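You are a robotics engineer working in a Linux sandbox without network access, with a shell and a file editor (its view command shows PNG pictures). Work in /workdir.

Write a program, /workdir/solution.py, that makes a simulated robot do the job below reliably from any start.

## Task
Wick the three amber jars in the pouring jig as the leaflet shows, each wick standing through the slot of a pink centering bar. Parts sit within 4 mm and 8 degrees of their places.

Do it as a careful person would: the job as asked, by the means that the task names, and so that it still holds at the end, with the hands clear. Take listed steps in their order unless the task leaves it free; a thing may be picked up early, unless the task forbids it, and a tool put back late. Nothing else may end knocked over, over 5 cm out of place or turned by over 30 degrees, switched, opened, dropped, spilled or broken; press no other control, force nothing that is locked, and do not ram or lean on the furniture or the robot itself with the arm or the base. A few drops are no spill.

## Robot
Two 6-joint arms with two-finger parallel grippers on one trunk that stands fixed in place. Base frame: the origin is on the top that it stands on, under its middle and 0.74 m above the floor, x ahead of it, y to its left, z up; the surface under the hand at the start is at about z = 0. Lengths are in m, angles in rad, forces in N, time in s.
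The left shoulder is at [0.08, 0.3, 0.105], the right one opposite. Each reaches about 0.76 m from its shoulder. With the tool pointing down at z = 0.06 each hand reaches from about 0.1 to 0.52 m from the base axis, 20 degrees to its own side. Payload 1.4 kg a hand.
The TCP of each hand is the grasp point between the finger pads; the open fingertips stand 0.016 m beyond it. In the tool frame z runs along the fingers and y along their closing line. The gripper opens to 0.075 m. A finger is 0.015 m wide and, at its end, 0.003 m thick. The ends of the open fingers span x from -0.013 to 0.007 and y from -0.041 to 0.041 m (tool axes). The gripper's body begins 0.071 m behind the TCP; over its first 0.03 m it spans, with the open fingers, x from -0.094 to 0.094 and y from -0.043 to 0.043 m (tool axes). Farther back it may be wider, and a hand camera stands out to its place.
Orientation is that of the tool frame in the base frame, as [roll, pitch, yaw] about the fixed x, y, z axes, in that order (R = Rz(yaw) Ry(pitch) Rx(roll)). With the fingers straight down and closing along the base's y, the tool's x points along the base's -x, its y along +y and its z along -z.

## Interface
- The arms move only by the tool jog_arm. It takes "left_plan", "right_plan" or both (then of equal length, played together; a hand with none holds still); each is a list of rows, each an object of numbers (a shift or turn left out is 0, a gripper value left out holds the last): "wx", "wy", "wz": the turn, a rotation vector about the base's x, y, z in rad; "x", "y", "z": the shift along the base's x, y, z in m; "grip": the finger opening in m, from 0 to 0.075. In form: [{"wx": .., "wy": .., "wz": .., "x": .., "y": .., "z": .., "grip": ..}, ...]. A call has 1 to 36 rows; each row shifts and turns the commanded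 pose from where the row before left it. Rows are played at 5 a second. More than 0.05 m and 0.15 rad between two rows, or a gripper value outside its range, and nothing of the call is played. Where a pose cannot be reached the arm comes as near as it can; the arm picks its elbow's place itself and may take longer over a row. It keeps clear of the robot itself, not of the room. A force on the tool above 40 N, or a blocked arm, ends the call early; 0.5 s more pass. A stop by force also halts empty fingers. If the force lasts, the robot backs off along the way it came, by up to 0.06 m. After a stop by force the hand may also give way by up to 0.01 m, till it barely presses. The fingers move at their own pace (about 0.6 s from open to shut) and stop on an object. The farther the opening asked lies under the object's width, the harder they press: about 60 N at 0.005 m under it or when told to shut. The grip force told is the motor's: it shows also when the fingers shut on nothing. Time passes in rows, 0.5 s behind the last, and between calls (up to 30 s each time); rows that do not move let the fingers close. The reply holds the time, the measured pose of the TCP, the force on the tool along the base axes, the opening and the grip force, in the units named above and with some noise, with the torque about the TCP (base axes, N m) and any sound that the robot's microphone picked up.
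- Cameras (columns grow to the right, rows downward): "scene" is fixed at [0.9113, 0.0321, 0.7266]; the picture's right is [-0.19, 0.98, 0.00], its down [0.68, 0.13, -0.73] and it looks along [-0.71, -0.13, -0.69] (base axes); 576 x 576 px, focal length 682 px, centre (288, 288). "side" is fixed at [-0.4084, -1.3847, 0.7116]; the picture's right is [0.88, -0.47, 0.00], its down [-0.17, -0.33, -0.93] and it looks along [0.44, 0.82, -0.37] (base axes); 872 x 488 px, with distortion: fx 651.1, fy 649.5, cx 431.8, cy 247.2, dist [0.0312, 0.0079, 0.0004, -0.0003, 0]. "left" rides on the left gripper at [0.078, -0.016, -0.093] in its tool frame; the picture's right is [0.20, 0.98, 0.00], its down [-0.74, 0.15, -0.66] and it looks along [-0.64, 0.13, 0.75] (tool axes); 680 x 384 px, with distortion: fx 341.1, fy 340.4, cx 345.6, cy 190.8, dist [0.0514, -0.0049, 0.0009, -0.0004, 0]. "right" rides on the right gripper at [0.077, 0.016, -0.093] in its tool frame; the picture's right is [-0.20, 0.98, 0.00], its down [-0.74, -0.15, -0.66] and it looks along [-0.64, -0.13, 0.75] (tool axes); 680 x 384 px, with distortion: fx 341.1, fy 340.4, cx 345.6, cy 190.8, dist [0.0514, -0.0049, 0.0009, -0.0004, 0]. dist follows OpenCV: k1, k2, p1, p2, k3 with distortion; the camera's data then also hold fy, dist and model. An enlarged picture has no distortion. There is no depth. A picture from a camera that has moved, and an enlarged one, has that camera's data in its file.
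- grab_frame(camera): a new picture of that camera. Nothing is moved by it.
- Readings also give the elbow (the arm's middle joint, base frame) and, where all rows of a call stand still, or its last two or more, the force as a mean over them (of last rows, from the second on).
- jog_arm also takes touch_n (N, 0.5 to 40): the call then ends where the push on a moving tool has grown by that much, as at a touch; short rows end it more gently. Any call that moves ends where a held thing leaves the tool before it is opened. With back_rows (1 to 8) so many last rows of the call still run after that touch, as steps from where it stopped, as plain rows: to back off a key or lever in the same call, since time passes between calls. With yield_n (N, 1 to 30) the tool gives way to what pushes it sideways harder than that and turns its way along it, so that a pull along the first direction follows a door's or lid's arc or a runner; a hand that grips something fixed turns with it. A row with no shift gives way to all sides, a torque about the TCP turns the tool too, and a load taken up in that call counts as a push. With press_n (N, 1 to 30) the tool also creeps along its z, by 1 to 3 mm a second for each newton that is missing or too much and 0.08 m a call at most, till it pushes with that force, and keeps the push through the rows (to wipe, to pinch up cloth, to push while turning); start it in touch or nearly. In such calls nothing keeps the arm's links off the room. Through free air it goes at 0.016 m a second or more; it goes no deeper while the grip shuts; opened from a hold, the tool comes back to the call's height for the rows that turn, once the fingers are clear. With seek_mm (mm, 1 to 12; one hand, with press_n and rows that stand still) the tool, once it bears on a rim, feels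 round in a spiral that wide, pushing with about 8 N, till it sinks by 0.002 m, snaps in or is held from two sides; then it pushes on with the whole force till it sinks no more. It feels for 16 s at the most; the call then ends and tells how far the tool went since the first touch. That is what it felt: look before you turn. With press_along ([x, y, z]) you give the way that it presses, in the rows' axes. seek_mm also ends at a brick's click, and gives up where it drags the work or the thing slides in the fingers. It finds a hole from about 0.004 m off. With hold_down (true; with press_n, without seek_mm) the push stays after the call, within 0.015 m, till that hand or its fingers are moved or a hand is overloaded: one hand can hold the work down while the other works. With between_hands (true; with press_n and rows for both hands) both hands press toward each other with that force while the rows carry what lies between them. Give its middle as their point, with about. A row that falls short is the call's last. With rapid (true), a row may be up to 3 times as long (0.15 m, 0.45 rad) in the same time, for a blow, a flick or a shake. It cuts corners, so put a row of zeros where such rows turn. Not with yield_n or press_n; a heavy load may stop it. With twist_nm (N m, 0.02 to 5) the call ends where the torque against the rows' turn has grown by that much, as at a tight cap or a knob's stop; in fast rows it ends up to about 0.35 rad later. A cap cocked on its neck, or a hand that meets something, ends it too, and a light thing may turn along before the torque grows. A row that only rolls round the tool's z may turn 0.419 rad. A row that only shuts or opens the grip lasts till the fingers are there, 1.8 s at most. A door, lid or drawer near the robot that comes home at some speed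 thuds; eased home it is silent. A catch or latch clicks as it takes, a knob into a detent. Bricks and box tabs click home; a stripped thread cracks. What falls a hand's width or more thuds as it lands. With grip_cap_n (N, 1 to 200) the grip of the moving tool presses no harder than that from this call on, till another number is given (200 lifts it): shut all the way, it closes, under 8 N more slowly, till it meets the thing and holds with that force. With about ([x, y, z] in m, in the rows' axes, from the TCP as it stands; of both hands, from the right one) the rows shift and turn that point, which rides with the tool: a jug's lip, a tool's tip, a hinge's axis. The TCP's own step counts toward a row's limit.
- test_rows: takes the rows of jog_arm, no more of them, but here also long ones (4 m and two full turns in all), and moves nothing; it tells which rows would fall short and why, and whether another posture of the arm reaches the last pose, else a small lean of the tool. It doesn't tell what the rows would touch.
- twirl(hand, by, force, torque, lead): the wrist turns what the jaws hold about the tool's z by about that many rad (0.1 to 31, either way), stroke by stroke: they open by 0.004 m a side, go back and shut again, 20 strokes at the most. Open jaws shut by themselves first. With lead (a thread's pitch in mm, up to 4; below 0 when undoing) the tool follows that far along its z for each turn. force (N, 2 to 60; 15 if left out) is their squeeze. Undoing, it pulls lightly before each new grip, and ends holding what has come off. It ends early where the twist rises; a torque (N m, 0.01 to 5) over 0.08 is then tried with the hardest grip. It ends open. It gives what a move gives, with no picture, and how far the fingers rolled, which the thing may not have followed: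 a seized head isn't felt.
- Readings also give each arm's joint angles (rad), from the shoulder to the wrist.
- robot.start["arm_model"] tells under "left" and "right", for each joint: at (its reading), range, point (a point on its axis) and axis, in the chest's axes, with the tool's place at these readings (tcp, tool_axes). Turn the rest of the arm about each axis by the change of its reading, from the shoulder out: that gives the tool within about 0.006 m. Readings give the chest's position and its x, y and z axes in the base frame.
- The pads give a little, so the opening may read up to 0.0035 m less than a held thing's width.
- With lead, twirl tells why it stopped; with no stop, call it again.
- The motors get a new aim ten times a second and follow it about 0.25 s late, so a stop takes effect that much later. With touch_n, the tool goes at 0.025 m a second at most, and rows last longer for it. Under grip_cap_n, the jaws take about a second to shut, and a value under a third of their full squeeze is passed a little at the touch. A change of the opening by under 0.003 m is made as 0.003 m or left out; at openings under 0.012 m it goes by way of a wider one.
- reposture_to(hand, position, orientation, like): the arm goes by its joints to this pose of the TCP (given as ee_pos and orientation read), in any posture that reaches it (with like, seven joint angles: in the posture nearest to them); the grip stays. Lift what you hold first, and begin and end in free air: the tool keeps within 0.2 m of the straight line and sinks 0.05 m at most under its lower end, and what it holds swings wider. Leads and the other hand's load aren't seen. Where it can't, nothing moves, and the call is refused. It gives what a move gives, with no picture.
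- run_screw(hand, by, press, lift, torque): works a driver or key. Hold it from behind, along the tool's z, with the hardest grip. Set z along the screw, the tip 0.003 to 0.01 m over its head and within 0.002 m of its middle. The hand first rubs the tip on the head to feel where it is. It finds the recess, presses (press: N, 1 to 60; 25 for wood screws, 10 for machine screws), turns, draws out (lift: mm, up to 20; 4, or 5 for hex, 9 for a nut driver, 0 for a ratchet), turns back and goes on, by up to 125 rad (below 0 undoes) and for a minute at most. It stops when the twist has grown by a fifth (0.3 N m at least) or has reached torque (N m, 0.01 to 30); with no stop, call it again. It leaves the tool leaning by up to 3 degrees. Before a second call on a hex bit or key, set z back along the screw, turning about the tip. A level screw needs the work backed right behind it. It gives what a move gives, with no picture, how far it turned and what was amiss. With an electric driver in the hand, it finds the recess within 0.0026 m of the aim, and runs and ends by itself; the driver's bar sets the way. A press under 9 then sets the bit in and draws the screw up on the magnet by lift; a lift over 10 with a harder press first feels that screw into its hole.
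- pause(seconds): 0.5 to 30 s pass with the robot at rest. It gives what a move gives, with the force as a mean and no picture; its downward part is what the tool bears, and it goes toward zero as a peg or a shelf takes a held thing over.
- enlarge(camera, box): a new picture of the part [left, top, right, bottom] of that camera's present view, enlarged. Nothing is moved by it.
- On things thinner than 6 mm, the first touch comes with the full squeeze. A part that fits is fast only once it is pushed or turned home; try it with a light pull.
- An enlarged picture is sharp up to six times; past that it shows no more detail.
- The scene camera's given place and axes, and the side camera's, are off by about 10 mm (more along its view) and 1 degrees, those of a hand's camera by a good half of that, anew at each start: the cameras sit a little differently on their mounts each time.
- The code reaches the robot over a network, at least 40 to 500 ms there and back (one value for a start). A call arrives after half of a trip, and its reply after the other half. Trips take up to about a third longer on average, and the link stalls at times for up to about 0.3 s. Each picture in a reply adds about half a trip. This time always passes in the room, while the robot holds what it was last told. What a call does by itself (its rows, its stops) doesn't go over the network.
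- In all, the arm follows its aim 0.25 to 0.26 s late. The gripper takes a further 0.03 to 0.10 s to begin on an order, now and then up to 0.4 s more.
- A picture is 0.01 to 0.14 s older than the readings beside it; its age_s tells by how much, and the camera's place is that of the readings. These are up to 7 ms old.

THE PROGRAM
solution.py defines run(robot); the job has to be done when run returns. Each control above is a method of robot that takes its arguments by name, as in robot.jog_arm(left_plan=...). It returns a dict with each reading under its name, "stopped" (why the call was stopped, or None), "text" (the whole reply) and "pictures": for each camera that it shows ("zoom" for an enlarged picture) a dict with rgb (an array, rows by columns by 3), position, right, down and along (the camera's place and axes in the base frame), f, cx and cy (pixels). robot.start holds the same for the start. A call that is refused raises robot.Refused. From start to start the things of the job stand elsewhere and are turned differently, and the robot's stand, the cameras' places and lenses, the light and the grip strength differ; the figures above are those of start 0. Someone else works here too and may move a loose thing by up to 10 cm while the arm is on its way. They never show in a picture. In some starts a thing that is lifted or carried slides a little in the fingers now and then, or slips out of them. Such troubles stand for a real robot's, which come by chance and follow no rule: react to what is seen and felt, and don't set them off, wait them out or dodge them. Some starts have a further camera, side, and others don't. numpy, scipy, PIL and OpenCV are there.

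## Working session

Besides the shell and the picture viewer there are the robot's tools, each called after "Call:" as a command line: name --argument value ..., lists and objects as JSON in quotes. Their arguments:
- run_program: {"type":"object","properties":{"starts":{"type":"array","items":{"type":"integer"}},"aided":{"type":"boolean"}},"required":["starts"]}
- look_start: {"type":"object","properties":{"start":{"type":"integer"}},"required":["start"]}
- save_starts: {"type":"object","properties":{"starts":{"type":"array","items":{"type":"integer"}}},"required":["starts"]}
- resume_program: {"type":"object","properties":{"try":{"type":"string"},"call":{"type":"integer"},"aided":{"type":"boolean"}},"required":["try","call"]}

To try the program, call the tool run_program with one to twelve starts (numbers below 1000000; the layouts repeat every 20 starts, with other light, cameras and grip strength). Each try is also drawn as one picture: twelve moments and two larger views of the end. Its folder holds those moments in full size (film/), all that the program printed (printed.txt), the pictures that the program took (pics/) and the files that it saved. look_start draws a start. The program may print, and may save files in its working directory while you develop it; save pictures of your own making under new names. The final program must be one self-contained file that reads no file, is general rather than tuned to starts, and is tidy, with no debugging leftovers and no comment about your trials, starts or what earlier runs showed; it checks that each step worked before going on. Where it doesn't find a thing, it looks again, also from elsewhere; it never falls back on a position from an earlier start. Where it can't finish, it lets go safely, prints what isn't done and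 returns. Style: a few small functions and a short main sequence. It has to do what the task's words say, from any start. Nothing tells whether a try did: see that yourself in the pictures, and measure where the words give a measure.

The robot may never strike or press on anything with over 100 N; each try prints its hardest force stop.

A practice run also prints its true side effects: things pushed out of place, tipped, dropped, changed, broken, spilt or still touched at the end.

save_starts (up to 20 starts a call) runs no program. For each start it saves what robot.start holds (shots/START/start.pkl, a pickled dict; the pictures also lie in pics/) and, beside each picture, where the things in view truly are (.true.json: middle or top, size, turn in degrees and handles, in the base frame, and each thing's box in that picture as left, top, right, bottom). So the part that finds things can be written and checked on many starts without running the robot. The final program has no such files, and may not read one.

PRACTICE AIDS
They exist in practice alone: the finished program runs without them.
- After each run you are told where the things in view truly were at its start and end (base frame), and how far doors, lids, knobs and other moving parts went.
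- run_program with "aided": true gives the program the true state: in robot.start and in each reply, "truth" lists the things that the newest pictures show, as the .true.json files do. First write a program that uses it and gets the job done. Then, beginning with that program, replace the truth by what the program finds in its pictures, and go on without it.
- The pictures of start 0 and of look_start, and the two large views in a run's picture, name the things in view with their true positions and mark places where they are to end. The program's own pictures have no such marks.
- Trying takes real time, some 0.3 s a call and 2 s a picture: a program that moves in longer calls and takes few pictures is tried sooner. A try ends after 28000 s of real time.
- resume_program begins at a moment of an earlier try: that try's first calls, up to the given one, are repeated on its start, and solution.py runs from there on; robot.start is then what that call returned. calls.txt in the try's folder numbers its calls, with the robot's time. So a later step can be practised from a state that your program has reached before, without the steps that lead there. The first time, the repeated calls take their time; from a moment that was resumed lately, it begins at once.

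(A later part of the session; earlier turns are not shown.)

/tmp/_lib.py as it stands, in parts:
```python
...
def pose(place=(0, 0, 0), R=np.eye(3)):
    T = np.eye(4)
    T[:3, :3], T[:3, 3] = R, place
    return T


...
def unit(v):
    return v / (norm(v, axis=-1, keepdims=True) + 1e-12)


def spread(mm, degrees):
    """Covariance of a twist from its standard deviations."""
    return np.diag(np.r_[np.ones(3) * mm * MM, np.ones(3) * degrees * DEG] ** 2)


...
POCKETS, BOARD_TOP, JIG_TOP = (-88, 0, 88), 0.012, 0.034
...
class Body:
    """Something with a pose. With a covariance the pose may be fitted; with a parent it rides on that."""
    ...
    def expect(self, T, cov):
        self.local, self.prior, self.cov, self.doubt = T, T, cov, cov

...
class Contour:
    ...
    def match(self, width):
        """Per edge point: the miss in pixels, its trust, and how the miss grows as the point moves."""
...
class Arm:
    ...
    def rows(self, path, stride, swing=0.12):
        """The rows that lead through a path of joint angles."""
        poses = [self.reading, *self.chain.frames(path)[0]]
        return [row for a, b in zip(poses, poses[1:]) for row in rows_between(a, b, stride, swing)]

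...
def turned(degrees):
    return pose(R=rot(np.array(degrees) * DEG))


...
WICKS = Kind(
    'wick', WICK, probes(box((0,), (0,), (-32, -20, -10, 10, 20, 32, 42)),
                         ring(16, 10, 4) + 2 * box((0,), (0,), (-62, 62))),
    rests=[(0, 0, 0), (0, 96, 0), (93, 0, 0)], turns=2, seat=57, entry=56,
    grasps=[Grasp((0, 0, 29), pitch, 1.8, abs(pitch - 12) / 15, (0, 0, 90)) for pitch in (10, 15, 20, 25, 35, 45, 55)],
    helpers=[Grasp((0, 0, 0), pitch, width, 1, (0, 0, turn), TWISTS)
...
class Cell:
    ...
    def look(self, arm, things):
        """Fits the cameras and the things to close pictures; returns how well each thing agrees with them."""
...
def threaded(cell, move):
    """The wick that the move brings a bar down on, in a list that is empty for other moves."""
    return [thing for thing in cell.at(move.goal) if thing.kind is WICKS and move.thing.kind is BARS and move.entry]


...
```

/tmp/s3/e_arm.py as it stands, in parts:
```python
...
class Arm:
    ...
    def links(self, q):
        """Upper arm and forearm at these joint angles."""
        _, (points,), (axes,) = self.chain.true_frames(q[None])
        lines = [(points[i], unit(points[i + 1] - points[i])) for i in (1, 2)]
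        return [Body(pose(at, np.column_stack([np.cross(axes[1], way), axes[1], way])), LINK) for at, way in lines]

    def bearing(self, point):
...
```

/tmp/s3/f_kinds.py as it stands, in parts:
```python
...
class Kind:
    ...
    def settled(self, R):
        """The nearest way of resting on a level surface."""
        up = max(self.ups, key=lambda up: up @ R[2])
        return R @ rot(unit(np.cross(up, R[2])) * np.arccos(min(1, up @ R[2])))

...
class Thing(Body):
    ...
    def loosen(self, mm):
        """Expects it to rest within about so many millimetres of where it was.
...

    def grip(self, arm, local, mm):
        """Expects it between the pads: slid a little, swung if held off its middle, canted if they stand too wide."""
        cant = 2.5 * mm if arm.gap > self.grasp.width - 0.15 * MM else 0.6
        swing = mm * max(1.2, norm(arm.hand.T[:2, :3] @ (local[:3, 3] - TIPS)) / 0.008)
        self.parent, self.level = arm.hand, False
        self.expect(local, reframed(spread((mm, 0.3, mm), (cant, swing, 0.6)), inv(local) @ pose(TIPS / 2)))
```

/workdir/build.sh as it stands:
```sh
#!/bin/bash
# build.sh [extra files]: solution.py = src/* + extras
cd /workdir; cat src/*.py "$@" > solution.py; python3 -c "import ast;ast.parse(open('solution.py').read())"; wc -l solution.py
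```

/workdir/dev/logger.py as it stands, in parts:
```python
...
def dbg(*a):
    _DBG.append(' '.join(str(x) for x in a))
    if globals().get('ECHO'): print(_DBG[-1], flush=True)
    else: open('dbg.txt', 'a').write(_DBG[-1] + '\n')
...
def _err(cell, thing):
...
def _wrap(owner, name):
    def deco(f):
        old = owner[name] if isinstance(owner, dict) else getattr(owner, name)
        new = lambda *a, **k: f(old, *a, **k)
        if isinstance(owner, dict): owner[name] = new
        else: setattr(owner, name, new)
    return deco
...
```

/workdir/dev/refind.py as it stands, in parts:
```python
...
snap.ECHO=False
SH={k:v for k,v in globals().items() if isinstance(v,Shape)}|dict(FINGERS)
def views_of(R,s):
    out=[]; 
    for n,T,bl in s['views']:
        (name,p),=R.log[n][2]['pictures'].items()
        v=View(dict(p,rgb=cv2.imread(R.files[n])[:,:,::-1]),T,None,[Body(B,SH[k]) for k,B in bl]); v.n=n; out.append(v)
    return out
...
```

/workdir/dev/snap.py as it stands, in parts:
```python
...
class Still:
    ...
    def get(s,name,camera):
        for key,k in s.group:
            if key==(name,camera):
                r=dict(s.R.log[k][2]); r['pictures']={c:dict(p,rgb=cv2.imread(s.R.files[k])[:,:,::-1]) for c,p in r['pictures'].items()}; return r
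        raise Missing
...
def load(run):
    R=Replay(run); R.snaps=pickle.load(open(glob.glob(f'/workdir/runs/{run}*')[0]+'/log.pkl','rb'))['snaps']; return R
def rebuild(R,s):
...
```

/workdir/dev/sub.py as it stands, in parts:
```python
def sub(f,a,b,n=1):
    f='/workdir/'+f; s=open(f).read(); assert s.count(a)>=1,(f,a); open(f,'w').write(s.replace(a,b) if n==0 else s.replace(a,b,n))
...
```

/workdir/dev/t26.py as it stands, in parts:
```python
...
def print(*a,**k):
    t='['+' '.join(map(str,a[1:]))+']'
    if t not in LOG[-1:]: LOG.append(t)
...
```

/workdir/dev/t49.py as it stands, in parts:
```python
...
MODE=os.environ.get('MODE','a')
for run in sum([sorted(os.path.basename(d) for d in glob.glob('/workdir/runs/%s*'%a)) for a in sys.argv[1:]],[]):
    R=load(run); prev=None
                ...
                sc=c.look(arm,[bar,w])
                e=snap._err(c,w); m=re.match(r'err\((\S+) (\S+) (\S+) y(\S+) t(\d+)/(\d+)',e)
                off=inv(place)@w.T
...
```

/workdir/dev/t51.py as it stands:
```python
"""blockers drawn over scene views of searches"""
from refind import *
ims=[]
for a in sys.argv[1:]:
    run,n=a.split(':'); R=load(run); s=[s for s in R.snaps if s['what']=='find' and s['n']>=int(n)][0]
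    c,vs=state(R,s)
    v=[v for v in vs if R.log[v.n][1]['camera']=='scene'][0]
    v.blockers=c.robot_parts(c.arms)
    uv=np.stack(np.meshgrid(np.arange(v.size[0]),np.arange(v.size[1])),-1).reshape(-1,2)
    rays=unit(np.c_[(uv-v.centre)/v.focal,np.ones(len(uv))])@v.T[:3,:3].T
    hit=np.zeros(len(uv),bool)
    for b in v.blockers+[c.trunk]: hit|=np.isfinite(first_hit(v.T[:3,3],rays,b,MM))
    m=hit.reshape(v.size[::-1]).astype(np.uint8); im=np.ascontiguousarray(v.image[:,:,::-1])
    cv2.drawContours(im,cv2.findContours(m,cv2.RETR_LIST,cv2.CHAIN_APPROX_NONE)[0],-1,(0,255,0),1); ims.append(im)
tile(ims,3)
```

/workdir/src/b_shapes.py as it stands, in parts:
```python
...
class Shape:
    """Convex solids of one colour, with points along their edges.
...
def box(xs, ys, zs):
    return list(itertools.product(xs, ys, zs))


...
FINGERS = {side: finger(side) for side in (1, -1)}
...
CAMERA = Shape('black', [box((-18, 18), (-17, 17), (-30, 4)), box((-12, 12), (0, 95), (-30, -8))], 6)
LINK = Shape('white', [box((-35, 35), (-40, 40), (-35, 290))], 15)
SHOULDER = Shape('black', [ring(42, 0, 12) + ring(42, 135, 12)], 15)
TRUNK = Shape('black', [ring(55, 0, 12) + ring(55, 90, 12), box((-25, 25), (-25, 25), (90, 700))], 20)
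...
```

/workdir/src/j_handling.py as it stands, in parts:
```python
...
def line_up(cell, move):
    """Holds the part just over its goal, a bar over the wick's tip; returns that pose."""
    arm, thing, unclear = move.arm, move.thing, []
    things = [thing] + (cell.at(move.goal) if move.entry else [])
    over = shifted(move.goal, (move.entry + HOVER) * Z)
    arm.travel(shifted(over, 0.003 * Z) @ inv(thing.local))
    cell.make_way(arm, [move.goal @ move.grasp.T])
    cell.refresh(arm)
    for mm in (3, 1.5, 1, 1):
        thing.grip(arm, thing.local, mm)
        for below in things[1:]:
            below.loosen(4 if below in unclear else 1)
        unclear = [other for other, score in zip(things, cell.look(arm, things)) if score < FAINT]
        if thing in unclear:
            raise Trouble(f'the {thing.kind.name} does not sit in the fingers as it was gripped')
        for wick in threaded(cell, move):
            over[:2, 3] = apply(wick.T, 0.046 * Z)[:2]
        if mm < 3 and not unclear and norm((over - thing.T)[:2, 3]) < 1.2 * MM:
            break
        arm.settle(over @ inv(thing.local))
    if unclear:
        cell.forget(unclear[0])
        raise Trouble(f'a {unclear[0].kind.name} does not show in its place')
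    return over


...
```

View /workdir/view/a.png

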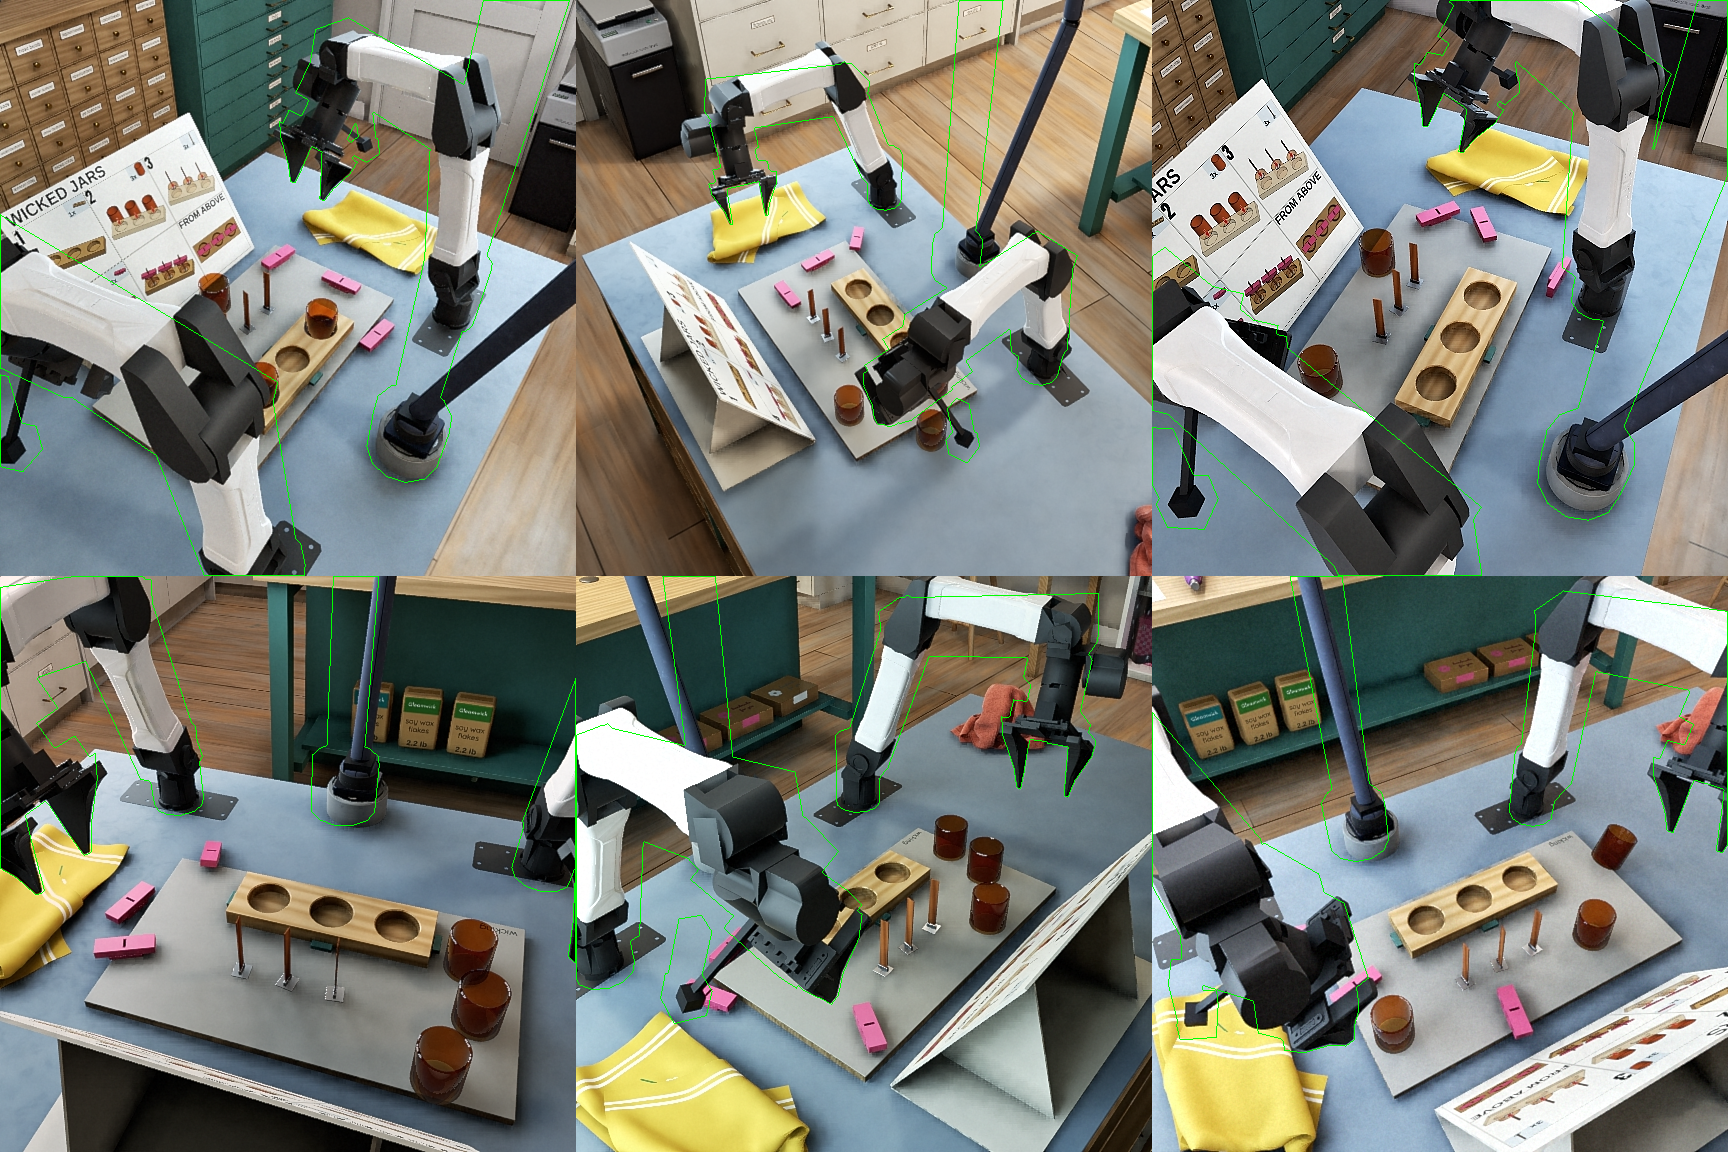

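```bash
cd /workdir; python3 - <<'EOF'
import sys; sys.path.insert(0,'dev')
from sub import sub
sub('src/b_shapes.py',"""LINK = Shape('white', [box((-35, 35), (-40, 40), (-35, 290))], 15)
""","""UPPER_ARM = Shape('white', [box((-35, 35), (-40, 40), (-35, 290))], 15)
FOREARM = Shape('white', [box((-90, 35), (-40, 40), (-25, 30)) + box((-35, 35), (-40, 40), (-35, 290))], 15)
""")
sub('src/e_arm.py',"""        lines = [(points[i], unit(points[i + 1] - points[i])) for i in (1, 2)]
        return [Body(pose(at, np.column_stack([np.cross(axes[1], way), axes[1], way])), LINK) for at, way in lines]
""","""        return [Body(pose(at, np.column_stack([np.cross(axes[1], way), axes[1], way])), shape)
                for at, way, shape in zip(points[1:], unit(np.diff(points[1:], axis=0)), (UPPER_ARM, FOREARM))]
""")
sub('dev/refind.py',"|dict(FINGERS)","|dict(FINGERS); SH.setdefault('LINK',SH.get('UPPER_ARM'))")
sub('dev/refind.py',"[Body(B,SH[k]) for k,B in bl])","[Body(B,SH.get('FOREARM',SH[k]) if k=='LINK' and i and bl[i-1][0]=='LINK' else SH[k]) for i,(k,B) in enumerate(bl)])")
EOF
grep -n "LINK" src/*.py; cd dev; python3 t51.py 033_start223:160 033_start225:0 033_start228:0 033_start230:0 033_start231:0 033_start239:0; python3 refind.py 033_start223
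```

```text
3_start223 34 11v 48s  -> 9 
3_start223 160 7v 3s wick(z58 t0) -> 8 MISSING 
3_start223 189 18v 15s wick(z58 t0) -> 9 wick err(0.1 0.1 -0.1 y-3 t1/0 z58) 
3_start223 359 6v 6s wick(z58 t0) -> 9 wick FAR(188 58 21) 
3_start223 365 6v 5s wick(z58 t0) -> 9 wick err(-0.0 0.1 0.4 y1 t0/0 z58) 
3_start223 396 12v 11s wick(z58 t0) -> 9 wick err(0.2 0.2 0.1 y-0 t0/0 z58) 
```

View /workdir/view/a.png

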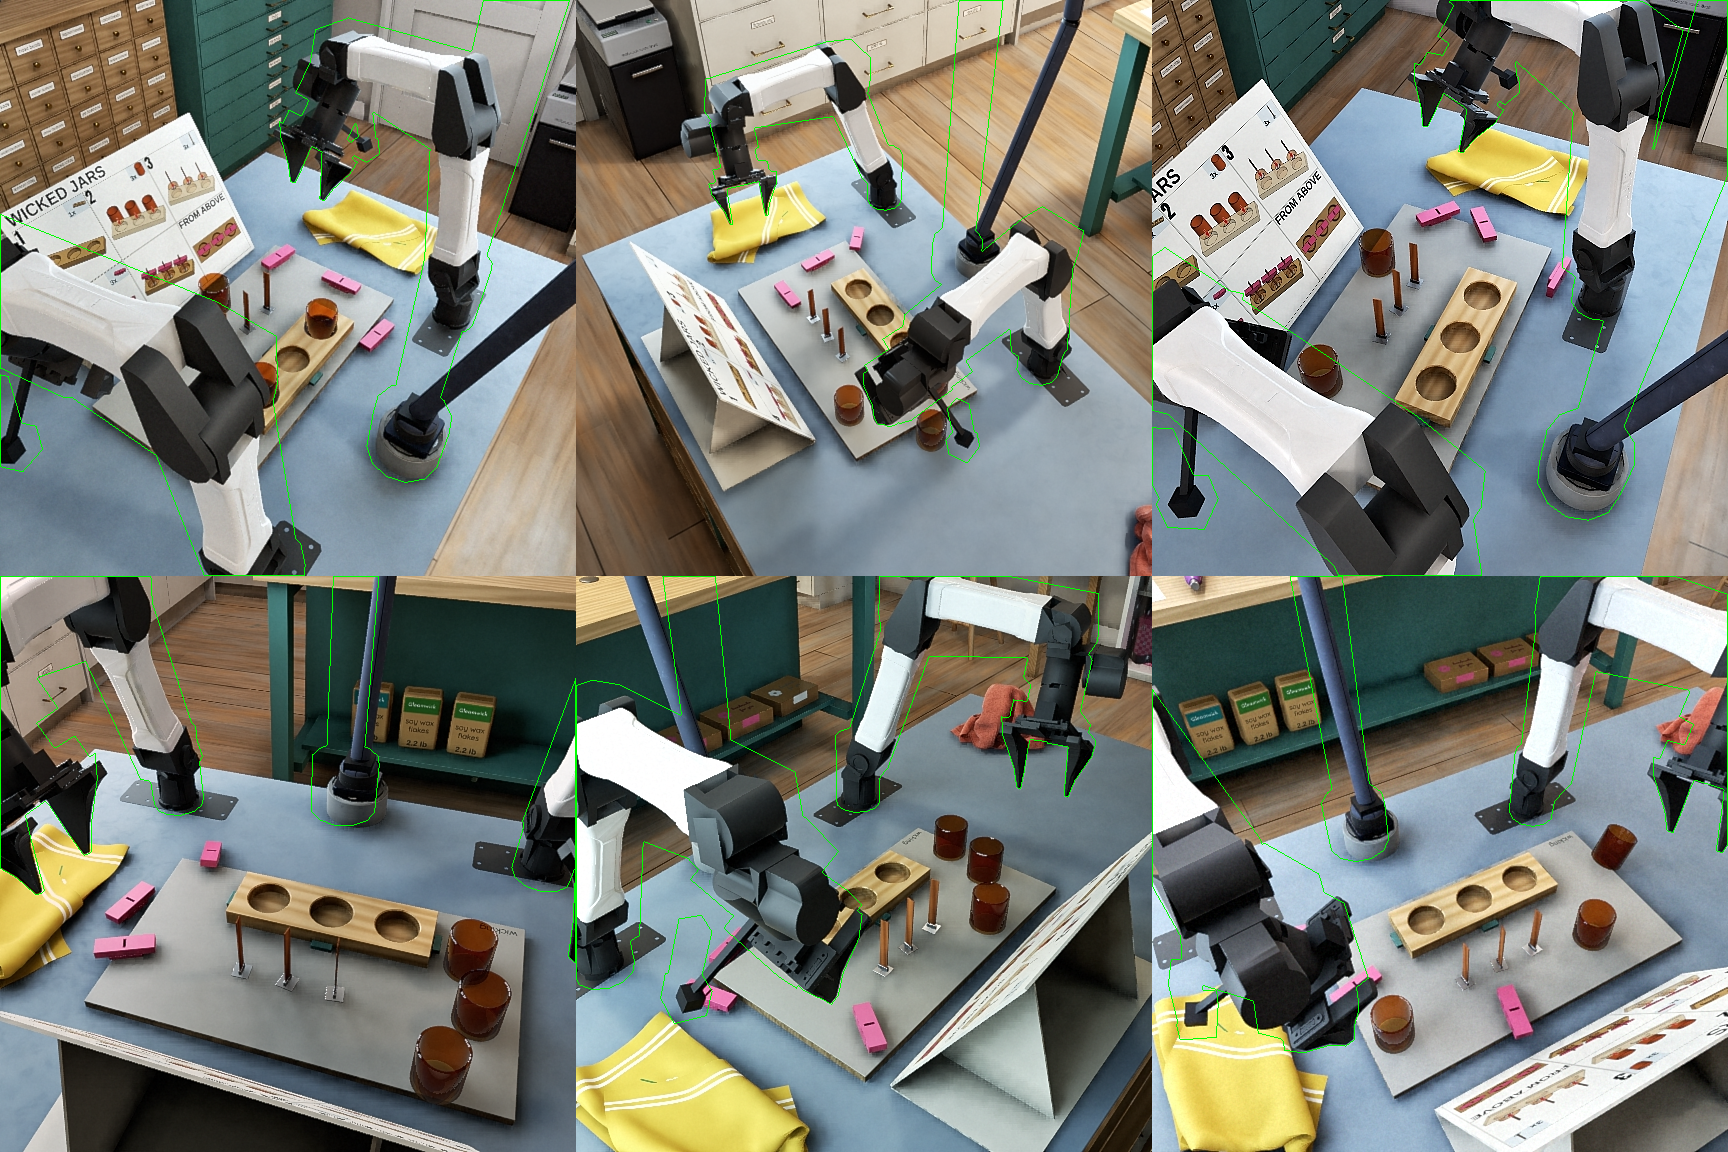

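```bash
cd /workdir/dev; export OMP_NUM_THREADS=1; python3 snap.py 033_start225 764 518
```

```text
#764   look hand [0.1 0.1 -0.3|0.0 -0.0 0.0] | bar 0.61 err(-0.9 -0.6 -0.1 y-0 t1/1 z136) held[0.8 -0.4 0.4|-3.0 1.8 1.0] | jar 0.73 err(-0.1 -0.1 0.5 t1/0 z48) d[0.6 -0.0 -0.0|1.0 0.4 -0.0] | wick 0.70 err(-1.2 -3.6 -1.6 y-0 t0/0 z69) d[-0.6 0.4 -0.8|0.3 0.0 0.0]
#518   look hand [0.2 0.1 0.1|0.0 -0.1 -0.0] | bar 0.66 err(-0.6 -1.1 -0.1 y0 t0/0 z135) held[-0.3 0.4 0.0|-0.0 0.4 0.1] | jar 0.78 err(0.3 0.0 -0.1 t0/0 z48) d[0.6 0.2 -0.1|0.2 0.2 -0.0] | wick 0.67 err(-1.0 -2.2 -0.9 y0 t0/0 z69) d[-2.8 1.9 -0.1|0.2 -0.4 0.0]
```

View /workdir/view/a.png

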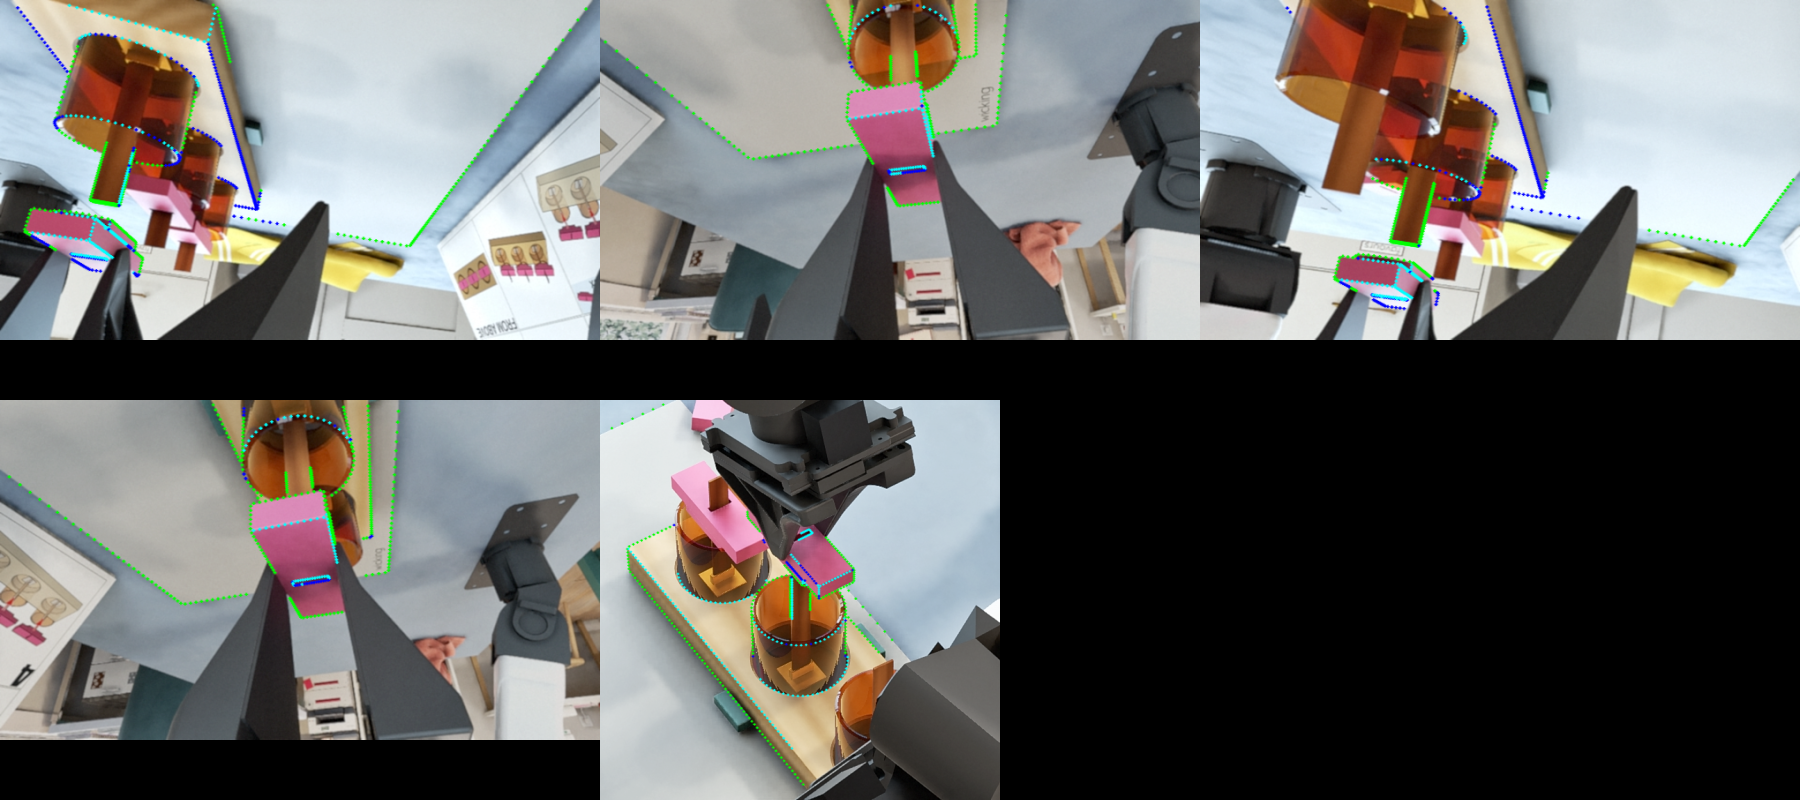

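```bash
cd /workdir/dev; cat > t52.py <<'EOF'
"""t52.py RUN..: wick's place in the looks before a bar goes on; SZ = sigma z with z reset (0: as logged)"""
from snap import *
import snap, re
snap.ECHO=False; os.chdir('/tmp'); rows=[]; SZ=float(os.environ.get('SZ',0)); SXY=float(os.environ.get('SXY',1))
for run in sum([sorted(os.path.basename(d) for d in glob.glob('/workdir/runs/%s*'%a)) for a in sys.argv[1:]],[]):
    R=load(run)
    for s in R.snaps:
        if s['what']!='look': continue
        f=[s['things'][i] for i in s['focus']]
        if len(f)==3 and f[0]['kind']==2 and f[0]['held']:
            c,arm,things=rebuild(R,s); w=[t for t in things if t.kind is WICKS][0]
            if SZ:
                T=w.local.copy(); T[2,3]=0.069; w.expect(T,spread((SXY,SXY,SZ),(0.7,0.7,0.1)))
            sc=c.look(arm,things); e=snap._err(c,w); m=re.match(r'err\((\S+) (\S+) (\S+) y(\S+) t(\d+)/(\d+)',e)
            if m and m.group(6)=='0': rows.append([float(x) for x in m.groups()[:3]]+[sc[things.index(w)]])
r=np.array(rows); print(SZ,SXY,len(r),'rms',np.sqrt((r[:,:3]**2).mean(0)),'mean',r.mean(0),'worst y',np.sort(abs(r[:,1]))[-6:])
EOF
export OMP_NUM_THREADS=1; time (for p in "0 0.25" "0.7 0.1"; do SZ=${p% *} python3 t52.py 033 032 & SZ=${p#* } python3 t52.py 033 032; wait; done)
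```

```text
0.0 1.0 134 rms [0.55 2.31 0.58] mean [-0.2   0.56 -0.36  0.7 ] worst y [6.5 6.6 6.7 6.7 6.7 6.7]
0.25 1.0 134 rms [0.48 1.93 0.3 ] mean [-0.14  0.49 -0.19  0.7 ] worst y [5.2 5.7 5.7 6.7 6.7 6.7]
0.1 1.0 134 rms [0.46 1.74 0.08] mean [-0.09  0.43 -0.05  0.7 ] worst y [4.3 5.7 5.7 6.7 6.7 6.7]
0.7 1.0 134 rms [0.54 2.22 0.52] mean [-0.19  0.54 -0.31  0.7 ] worst y [6.1 6.3 6.5 6.7 6.7 6.7]
real	2m23.368s
user	4m38.629s
sys	0m4.450s
```

```bash
cd /workdir; for d in runs/03[0-3]_*; do echo -n "$(basename $d): "; grep "look.*| bar.*held.*wick" $d/dbg.txt | sed -E 's/^(#[0-9]+).*wick ([0-9.]+) err\(([-0-9.]+) ([-0-9.]+) ([-0-9.]+) y[-0-9]+ t([0-9]+)\/([0-9]+).*/\4/' | tr '\n' ' '; echo; done
```

```text
030_start140: -0.2 -0.5 -1.0 -1.4 0.1 -0.0 
030_start141: -0.7 -0.7 -0.1 -0.2 -0.3 -0.3 0.1 0.2 
030_start143: -0.4 -0.4 -0.8 -0.8 -0.0 -0.1 -0.1 
030_start145: -0.9 -0.9 0.2 0.1 0.6 0.7 
030_start148: -0.6 -0.6 -0.5 -0.6 -0.6 -0.6 
030_start152: 0.0 -0.2 0.0 -0.2 -0.6 -0.7 -0.7 
030_start156: 0.4 0.4 0.4 -0.8 -0.8 -0.7 0.6 0.6 
030_start159: 0.0 0.2 -0.1 -0.1 0.3 0.6 0.1 0.0 0.0 
031_start162: 0.1 -0.1 0.1 0.0 -0.5 -0.4 
031_start164: 0.8 0.5 0.4 1.3 1.3 -0.8 -1.5 
031_start166: 0.2 0.2 -0.7 -0.6 -0.3 -0.2 
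031_start167: 0.4 0.6 0.1 0.2 -0.0 0.1 0.1 
031_start169: -0.4 -0.4 -1.6 -1.7 0.1 0.2 
031_start170: -0.6 -0.7 -0.6 -0.7 -0.5 -0.5 
031_start171: -0.5 -0.5 -0.5 -0.3 -0.3 -0.2 -0.2 -0.3 -0.2 
031_start173: 0.5 0.4 0.3 0.3 0.1 0.1 
032_start174: 0.3 0.2 -0.3 -0.5 -0.5 -0.5 
032_start175: -0.3 -0.4 -0.7 -0.8 0.2 0.1 
032_start177: 0.1 0.0 0.1 -0.6 -0.5 -0.2 0.1 
032_start178: -0.7 -0.6 -0.3 -0.2 -0.8 -0.8 
032_start180: 0.1 0.0 -0.8 -0.6 0.4 0.3 
032_start183: -0.4 -0.9 -0.2 -0.2 0.7 0.7 5.7 5.7 6.7 6.7 6.7 6.6 6.6 5.8 6.0 6.2 6.4 5.2 5.1 6.0 5.9 5.7 5.4 0.4 0.4 0.3 
032_start188: -0.6 -0.7 -0.6 -0.5 -0.8 -0.7 -0.7 -0.2 -0.2 
032_start199: 0.6 0.7 0.5 0.7 0.7 0.2 0.3 0.2 
033_start183: 0.3 0.3 1.5 1.8 0.6 1.0 
033_start221: 0.2 0.2 -0.3 -0.4 -0.1 -0.1 
033_start223: 0.1 0.1 0.3 0.1 0.4 0.1 
033_start225: -1.5 -1.7 -0.6 -1.2 -1.0 -2.4 -1.7 -1.6 -0.5 -1.2 -3.8 -3.7 -3.7 
033_start228: -0.3 -0.3 -1.2 -1.3 -0.7 -0.8 
033_start230: 0.1 0.1 0.1 0.1 -0.9 -1.0 -0.7 -0.5 -0.3 -0.2 
033_start231: 0.3 0.3 -0.4 -0.5 0.1 0.0 
033_start239: 0.6 0.6 0.5 0.5 -0.1 -0.1 -0.2 
```

```bash
cd /workdir/dev; sed -i "s/^r=np.array(rows); print.*/r=np.array(rows); print(SZ,SXY,len(r),'y median %.2f p75 %.2f'%tuple(np.percentile(abs(r[:,1]),(50,75))),'worst y',np.sort(abs(r[:,1]))[-24:])/" t52.py; export OMP_NUM_THREADS=1; time (for p in "0.15,1.9 0.15,3" "0,1 0.15,1"; do a=${p% *}; b=${p#* }; SZ=${a%,*} SXY=${a#*,} python3 t52.py 033 032_start183 031_start164 031_start169 & SZ=${b%,*} SXY=${b#*,} python3 t52.py 033 032_start183 031_start164 031_start169; wait; done)
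```

```text
0.15 1.9 99 y median 0.50 p75 1.10 worst y [1.2 1.2 1.3 1.3 1.4 1.6 1.6 1.7 1.7 1.9 1.9 2.  2.2 2.2 2.2 2.4 2.6 2.7 3.2 5.7 5.7 6.7 6.7 6.7]
0.15 3.0 99 y median 0.50 p75 0.90 worst y [1.  1.  1.  1.  1.1 1.1 1.1 1.1 1.2 1.2 1.3 1.3 1.4 1.4 1.7 1.7 1.7 1.7 3.  5.7 5.7 6.7 6.7 6.7]
0.15 1.0 99 y median 0.50 p75 1.30 worst y [1.3 1.4 1.4 1.5 1.5 1.7 1.9 3.4 3.5 3.5 3.6 3.6 3.8 3.9 4.2 4.3 4.4 4.5 4.6 5.7 5.7 6.7 6.7 6.7]
0.0 1.0 99 y median 0.60 p75 1.60 worst y [1.7 1.7 1.8 2.2 3.5 3.6 3.6 5.2 5.3 5.4 5.7 5.7 5.8 5.8 5.9 5.9 6.1 6.3 6.5 6.6 6.7 6.7 6.7 6.7]
real	1m43.924s
user	3m18.840s
sys	0m4.319s
```

```bash
cd /workdir; python3 - <<'EOF'
import sys; sys.path.insert(0,'dev')
from sub import sub
sub('src/f_kinds.py',"""    def grip(self, arm, local, mm):""","""    def stay(self, mm):
        \"\"\"Expects it on its seat and turned as before, but slid by about so many millimetres.\"\"\"
        T = pose((*self.T[:2, 3], BOARD_TOP + self.kind.seat), self.kind.settled(self.T[:3, :3]))
        self.expect(T, spread((mm, mm, 0.15), (0.7, 0.7, 0.1)))

    def grip(self, arm, local, mm):""")
sub('src/j_handling.py',"below.loosen(4 if below in unclear else 1)","below.stay(4 if below in unclear else mm if below.kind is WICKS else 1)")
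EOF
grep -n "TROUBLE" -B12 runs/033_start239/dbg.txt | cut -c1-260
```

```text
167-#606   grip 75.0 -> 75.0 [-1.1 -0.6 0.0|0.0 -0.1 -0.1]
168-#607   fix True [0.3 -0.1 -0.2|0.2 0.0 0.1]
169-#661 PLAN right bar [ 184. -174.    7.] -> [248.   9.  81.]  g3 cost 9.4
170-#662   grip 46.2 -> 46.0 [-0.1 -0.2 -0.1|0.1 0.0 -0.0]
171-#664   fix True [0.1 0.1 -0.1|0.0 -0.0 -0.0]
172-#665   look hand [-0.0 0.1 0.5|-0.0 -0.1 0.0] | bar 0.76 err(-0.1 -0.0 0.1 y-0 t0/0 z8) d[0.8 -0.1 1.2|-0.5 0.1 -0.3]
173-#668 #669   settle [-0.2 -0.6 -0.3|0.5 0.0 0.2]
174-#669   look hand [0.2 0.1 0.2|0.0 -0.0 0.0] | bar 0.74 err(-0.1 0.0 0.2 y-1 t0/0 z8) d[-0.0 -0.1 0.1|-0.2 0.1 -0.1]
175-#672 #678   advance short -0.6 [0.8 -1.1 0.6|-0.1 -0.4 -0.0]
176-#679   grip 0.0 -> 25.1 [-0.2 0.1 0.2|0.1 0.3 0.1]
177-#682   fix True [-0.4 -0.5 0.0|0.1 -0.2 0.0]
178-#682   look hand [0.0 0.1 -0.1|0.0 0.0 -0.0] | bar 0.85 err(0.1 0.4 -0.5 y-0 t13/14 z136) held[-1.5 2.9 -0.3|13.3 0.6 -0.2] | jar 1.00 err(-0.2 0.2 -0.1 t0/0 z48) d[-0.0 -0.1 0.1|-0.2 0.1 -0.0] | wick 0.57 err(0.2 -0.1 -0.1 y-1 t0/0 z69) d[-0.2 -0.0 0.1|-0
179:TROUBLE the right arm cannot reach its aim
```

```bash
cd /workdir; cat > dev/force.py <<'EOF'
# ---- dev only: once, takes a wick under its bar for turned
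import random as _random
_LEFT = [_random.randrange(3)]
@_wrap(globals(), 'put')
def _(old, cell, move):
    old(cell, move)
    for wick in threaded(cell, move):
        _LEFT[0] -= 1
        if _LEFT[0] == -1:
            wick.local = wick.local @ turned((0, 0, 9)); dbg('FORCED')
EOF
./build.sh dev/logger.py dev/force.py dev/recorder.py
```

```text
1845 solution.py
```

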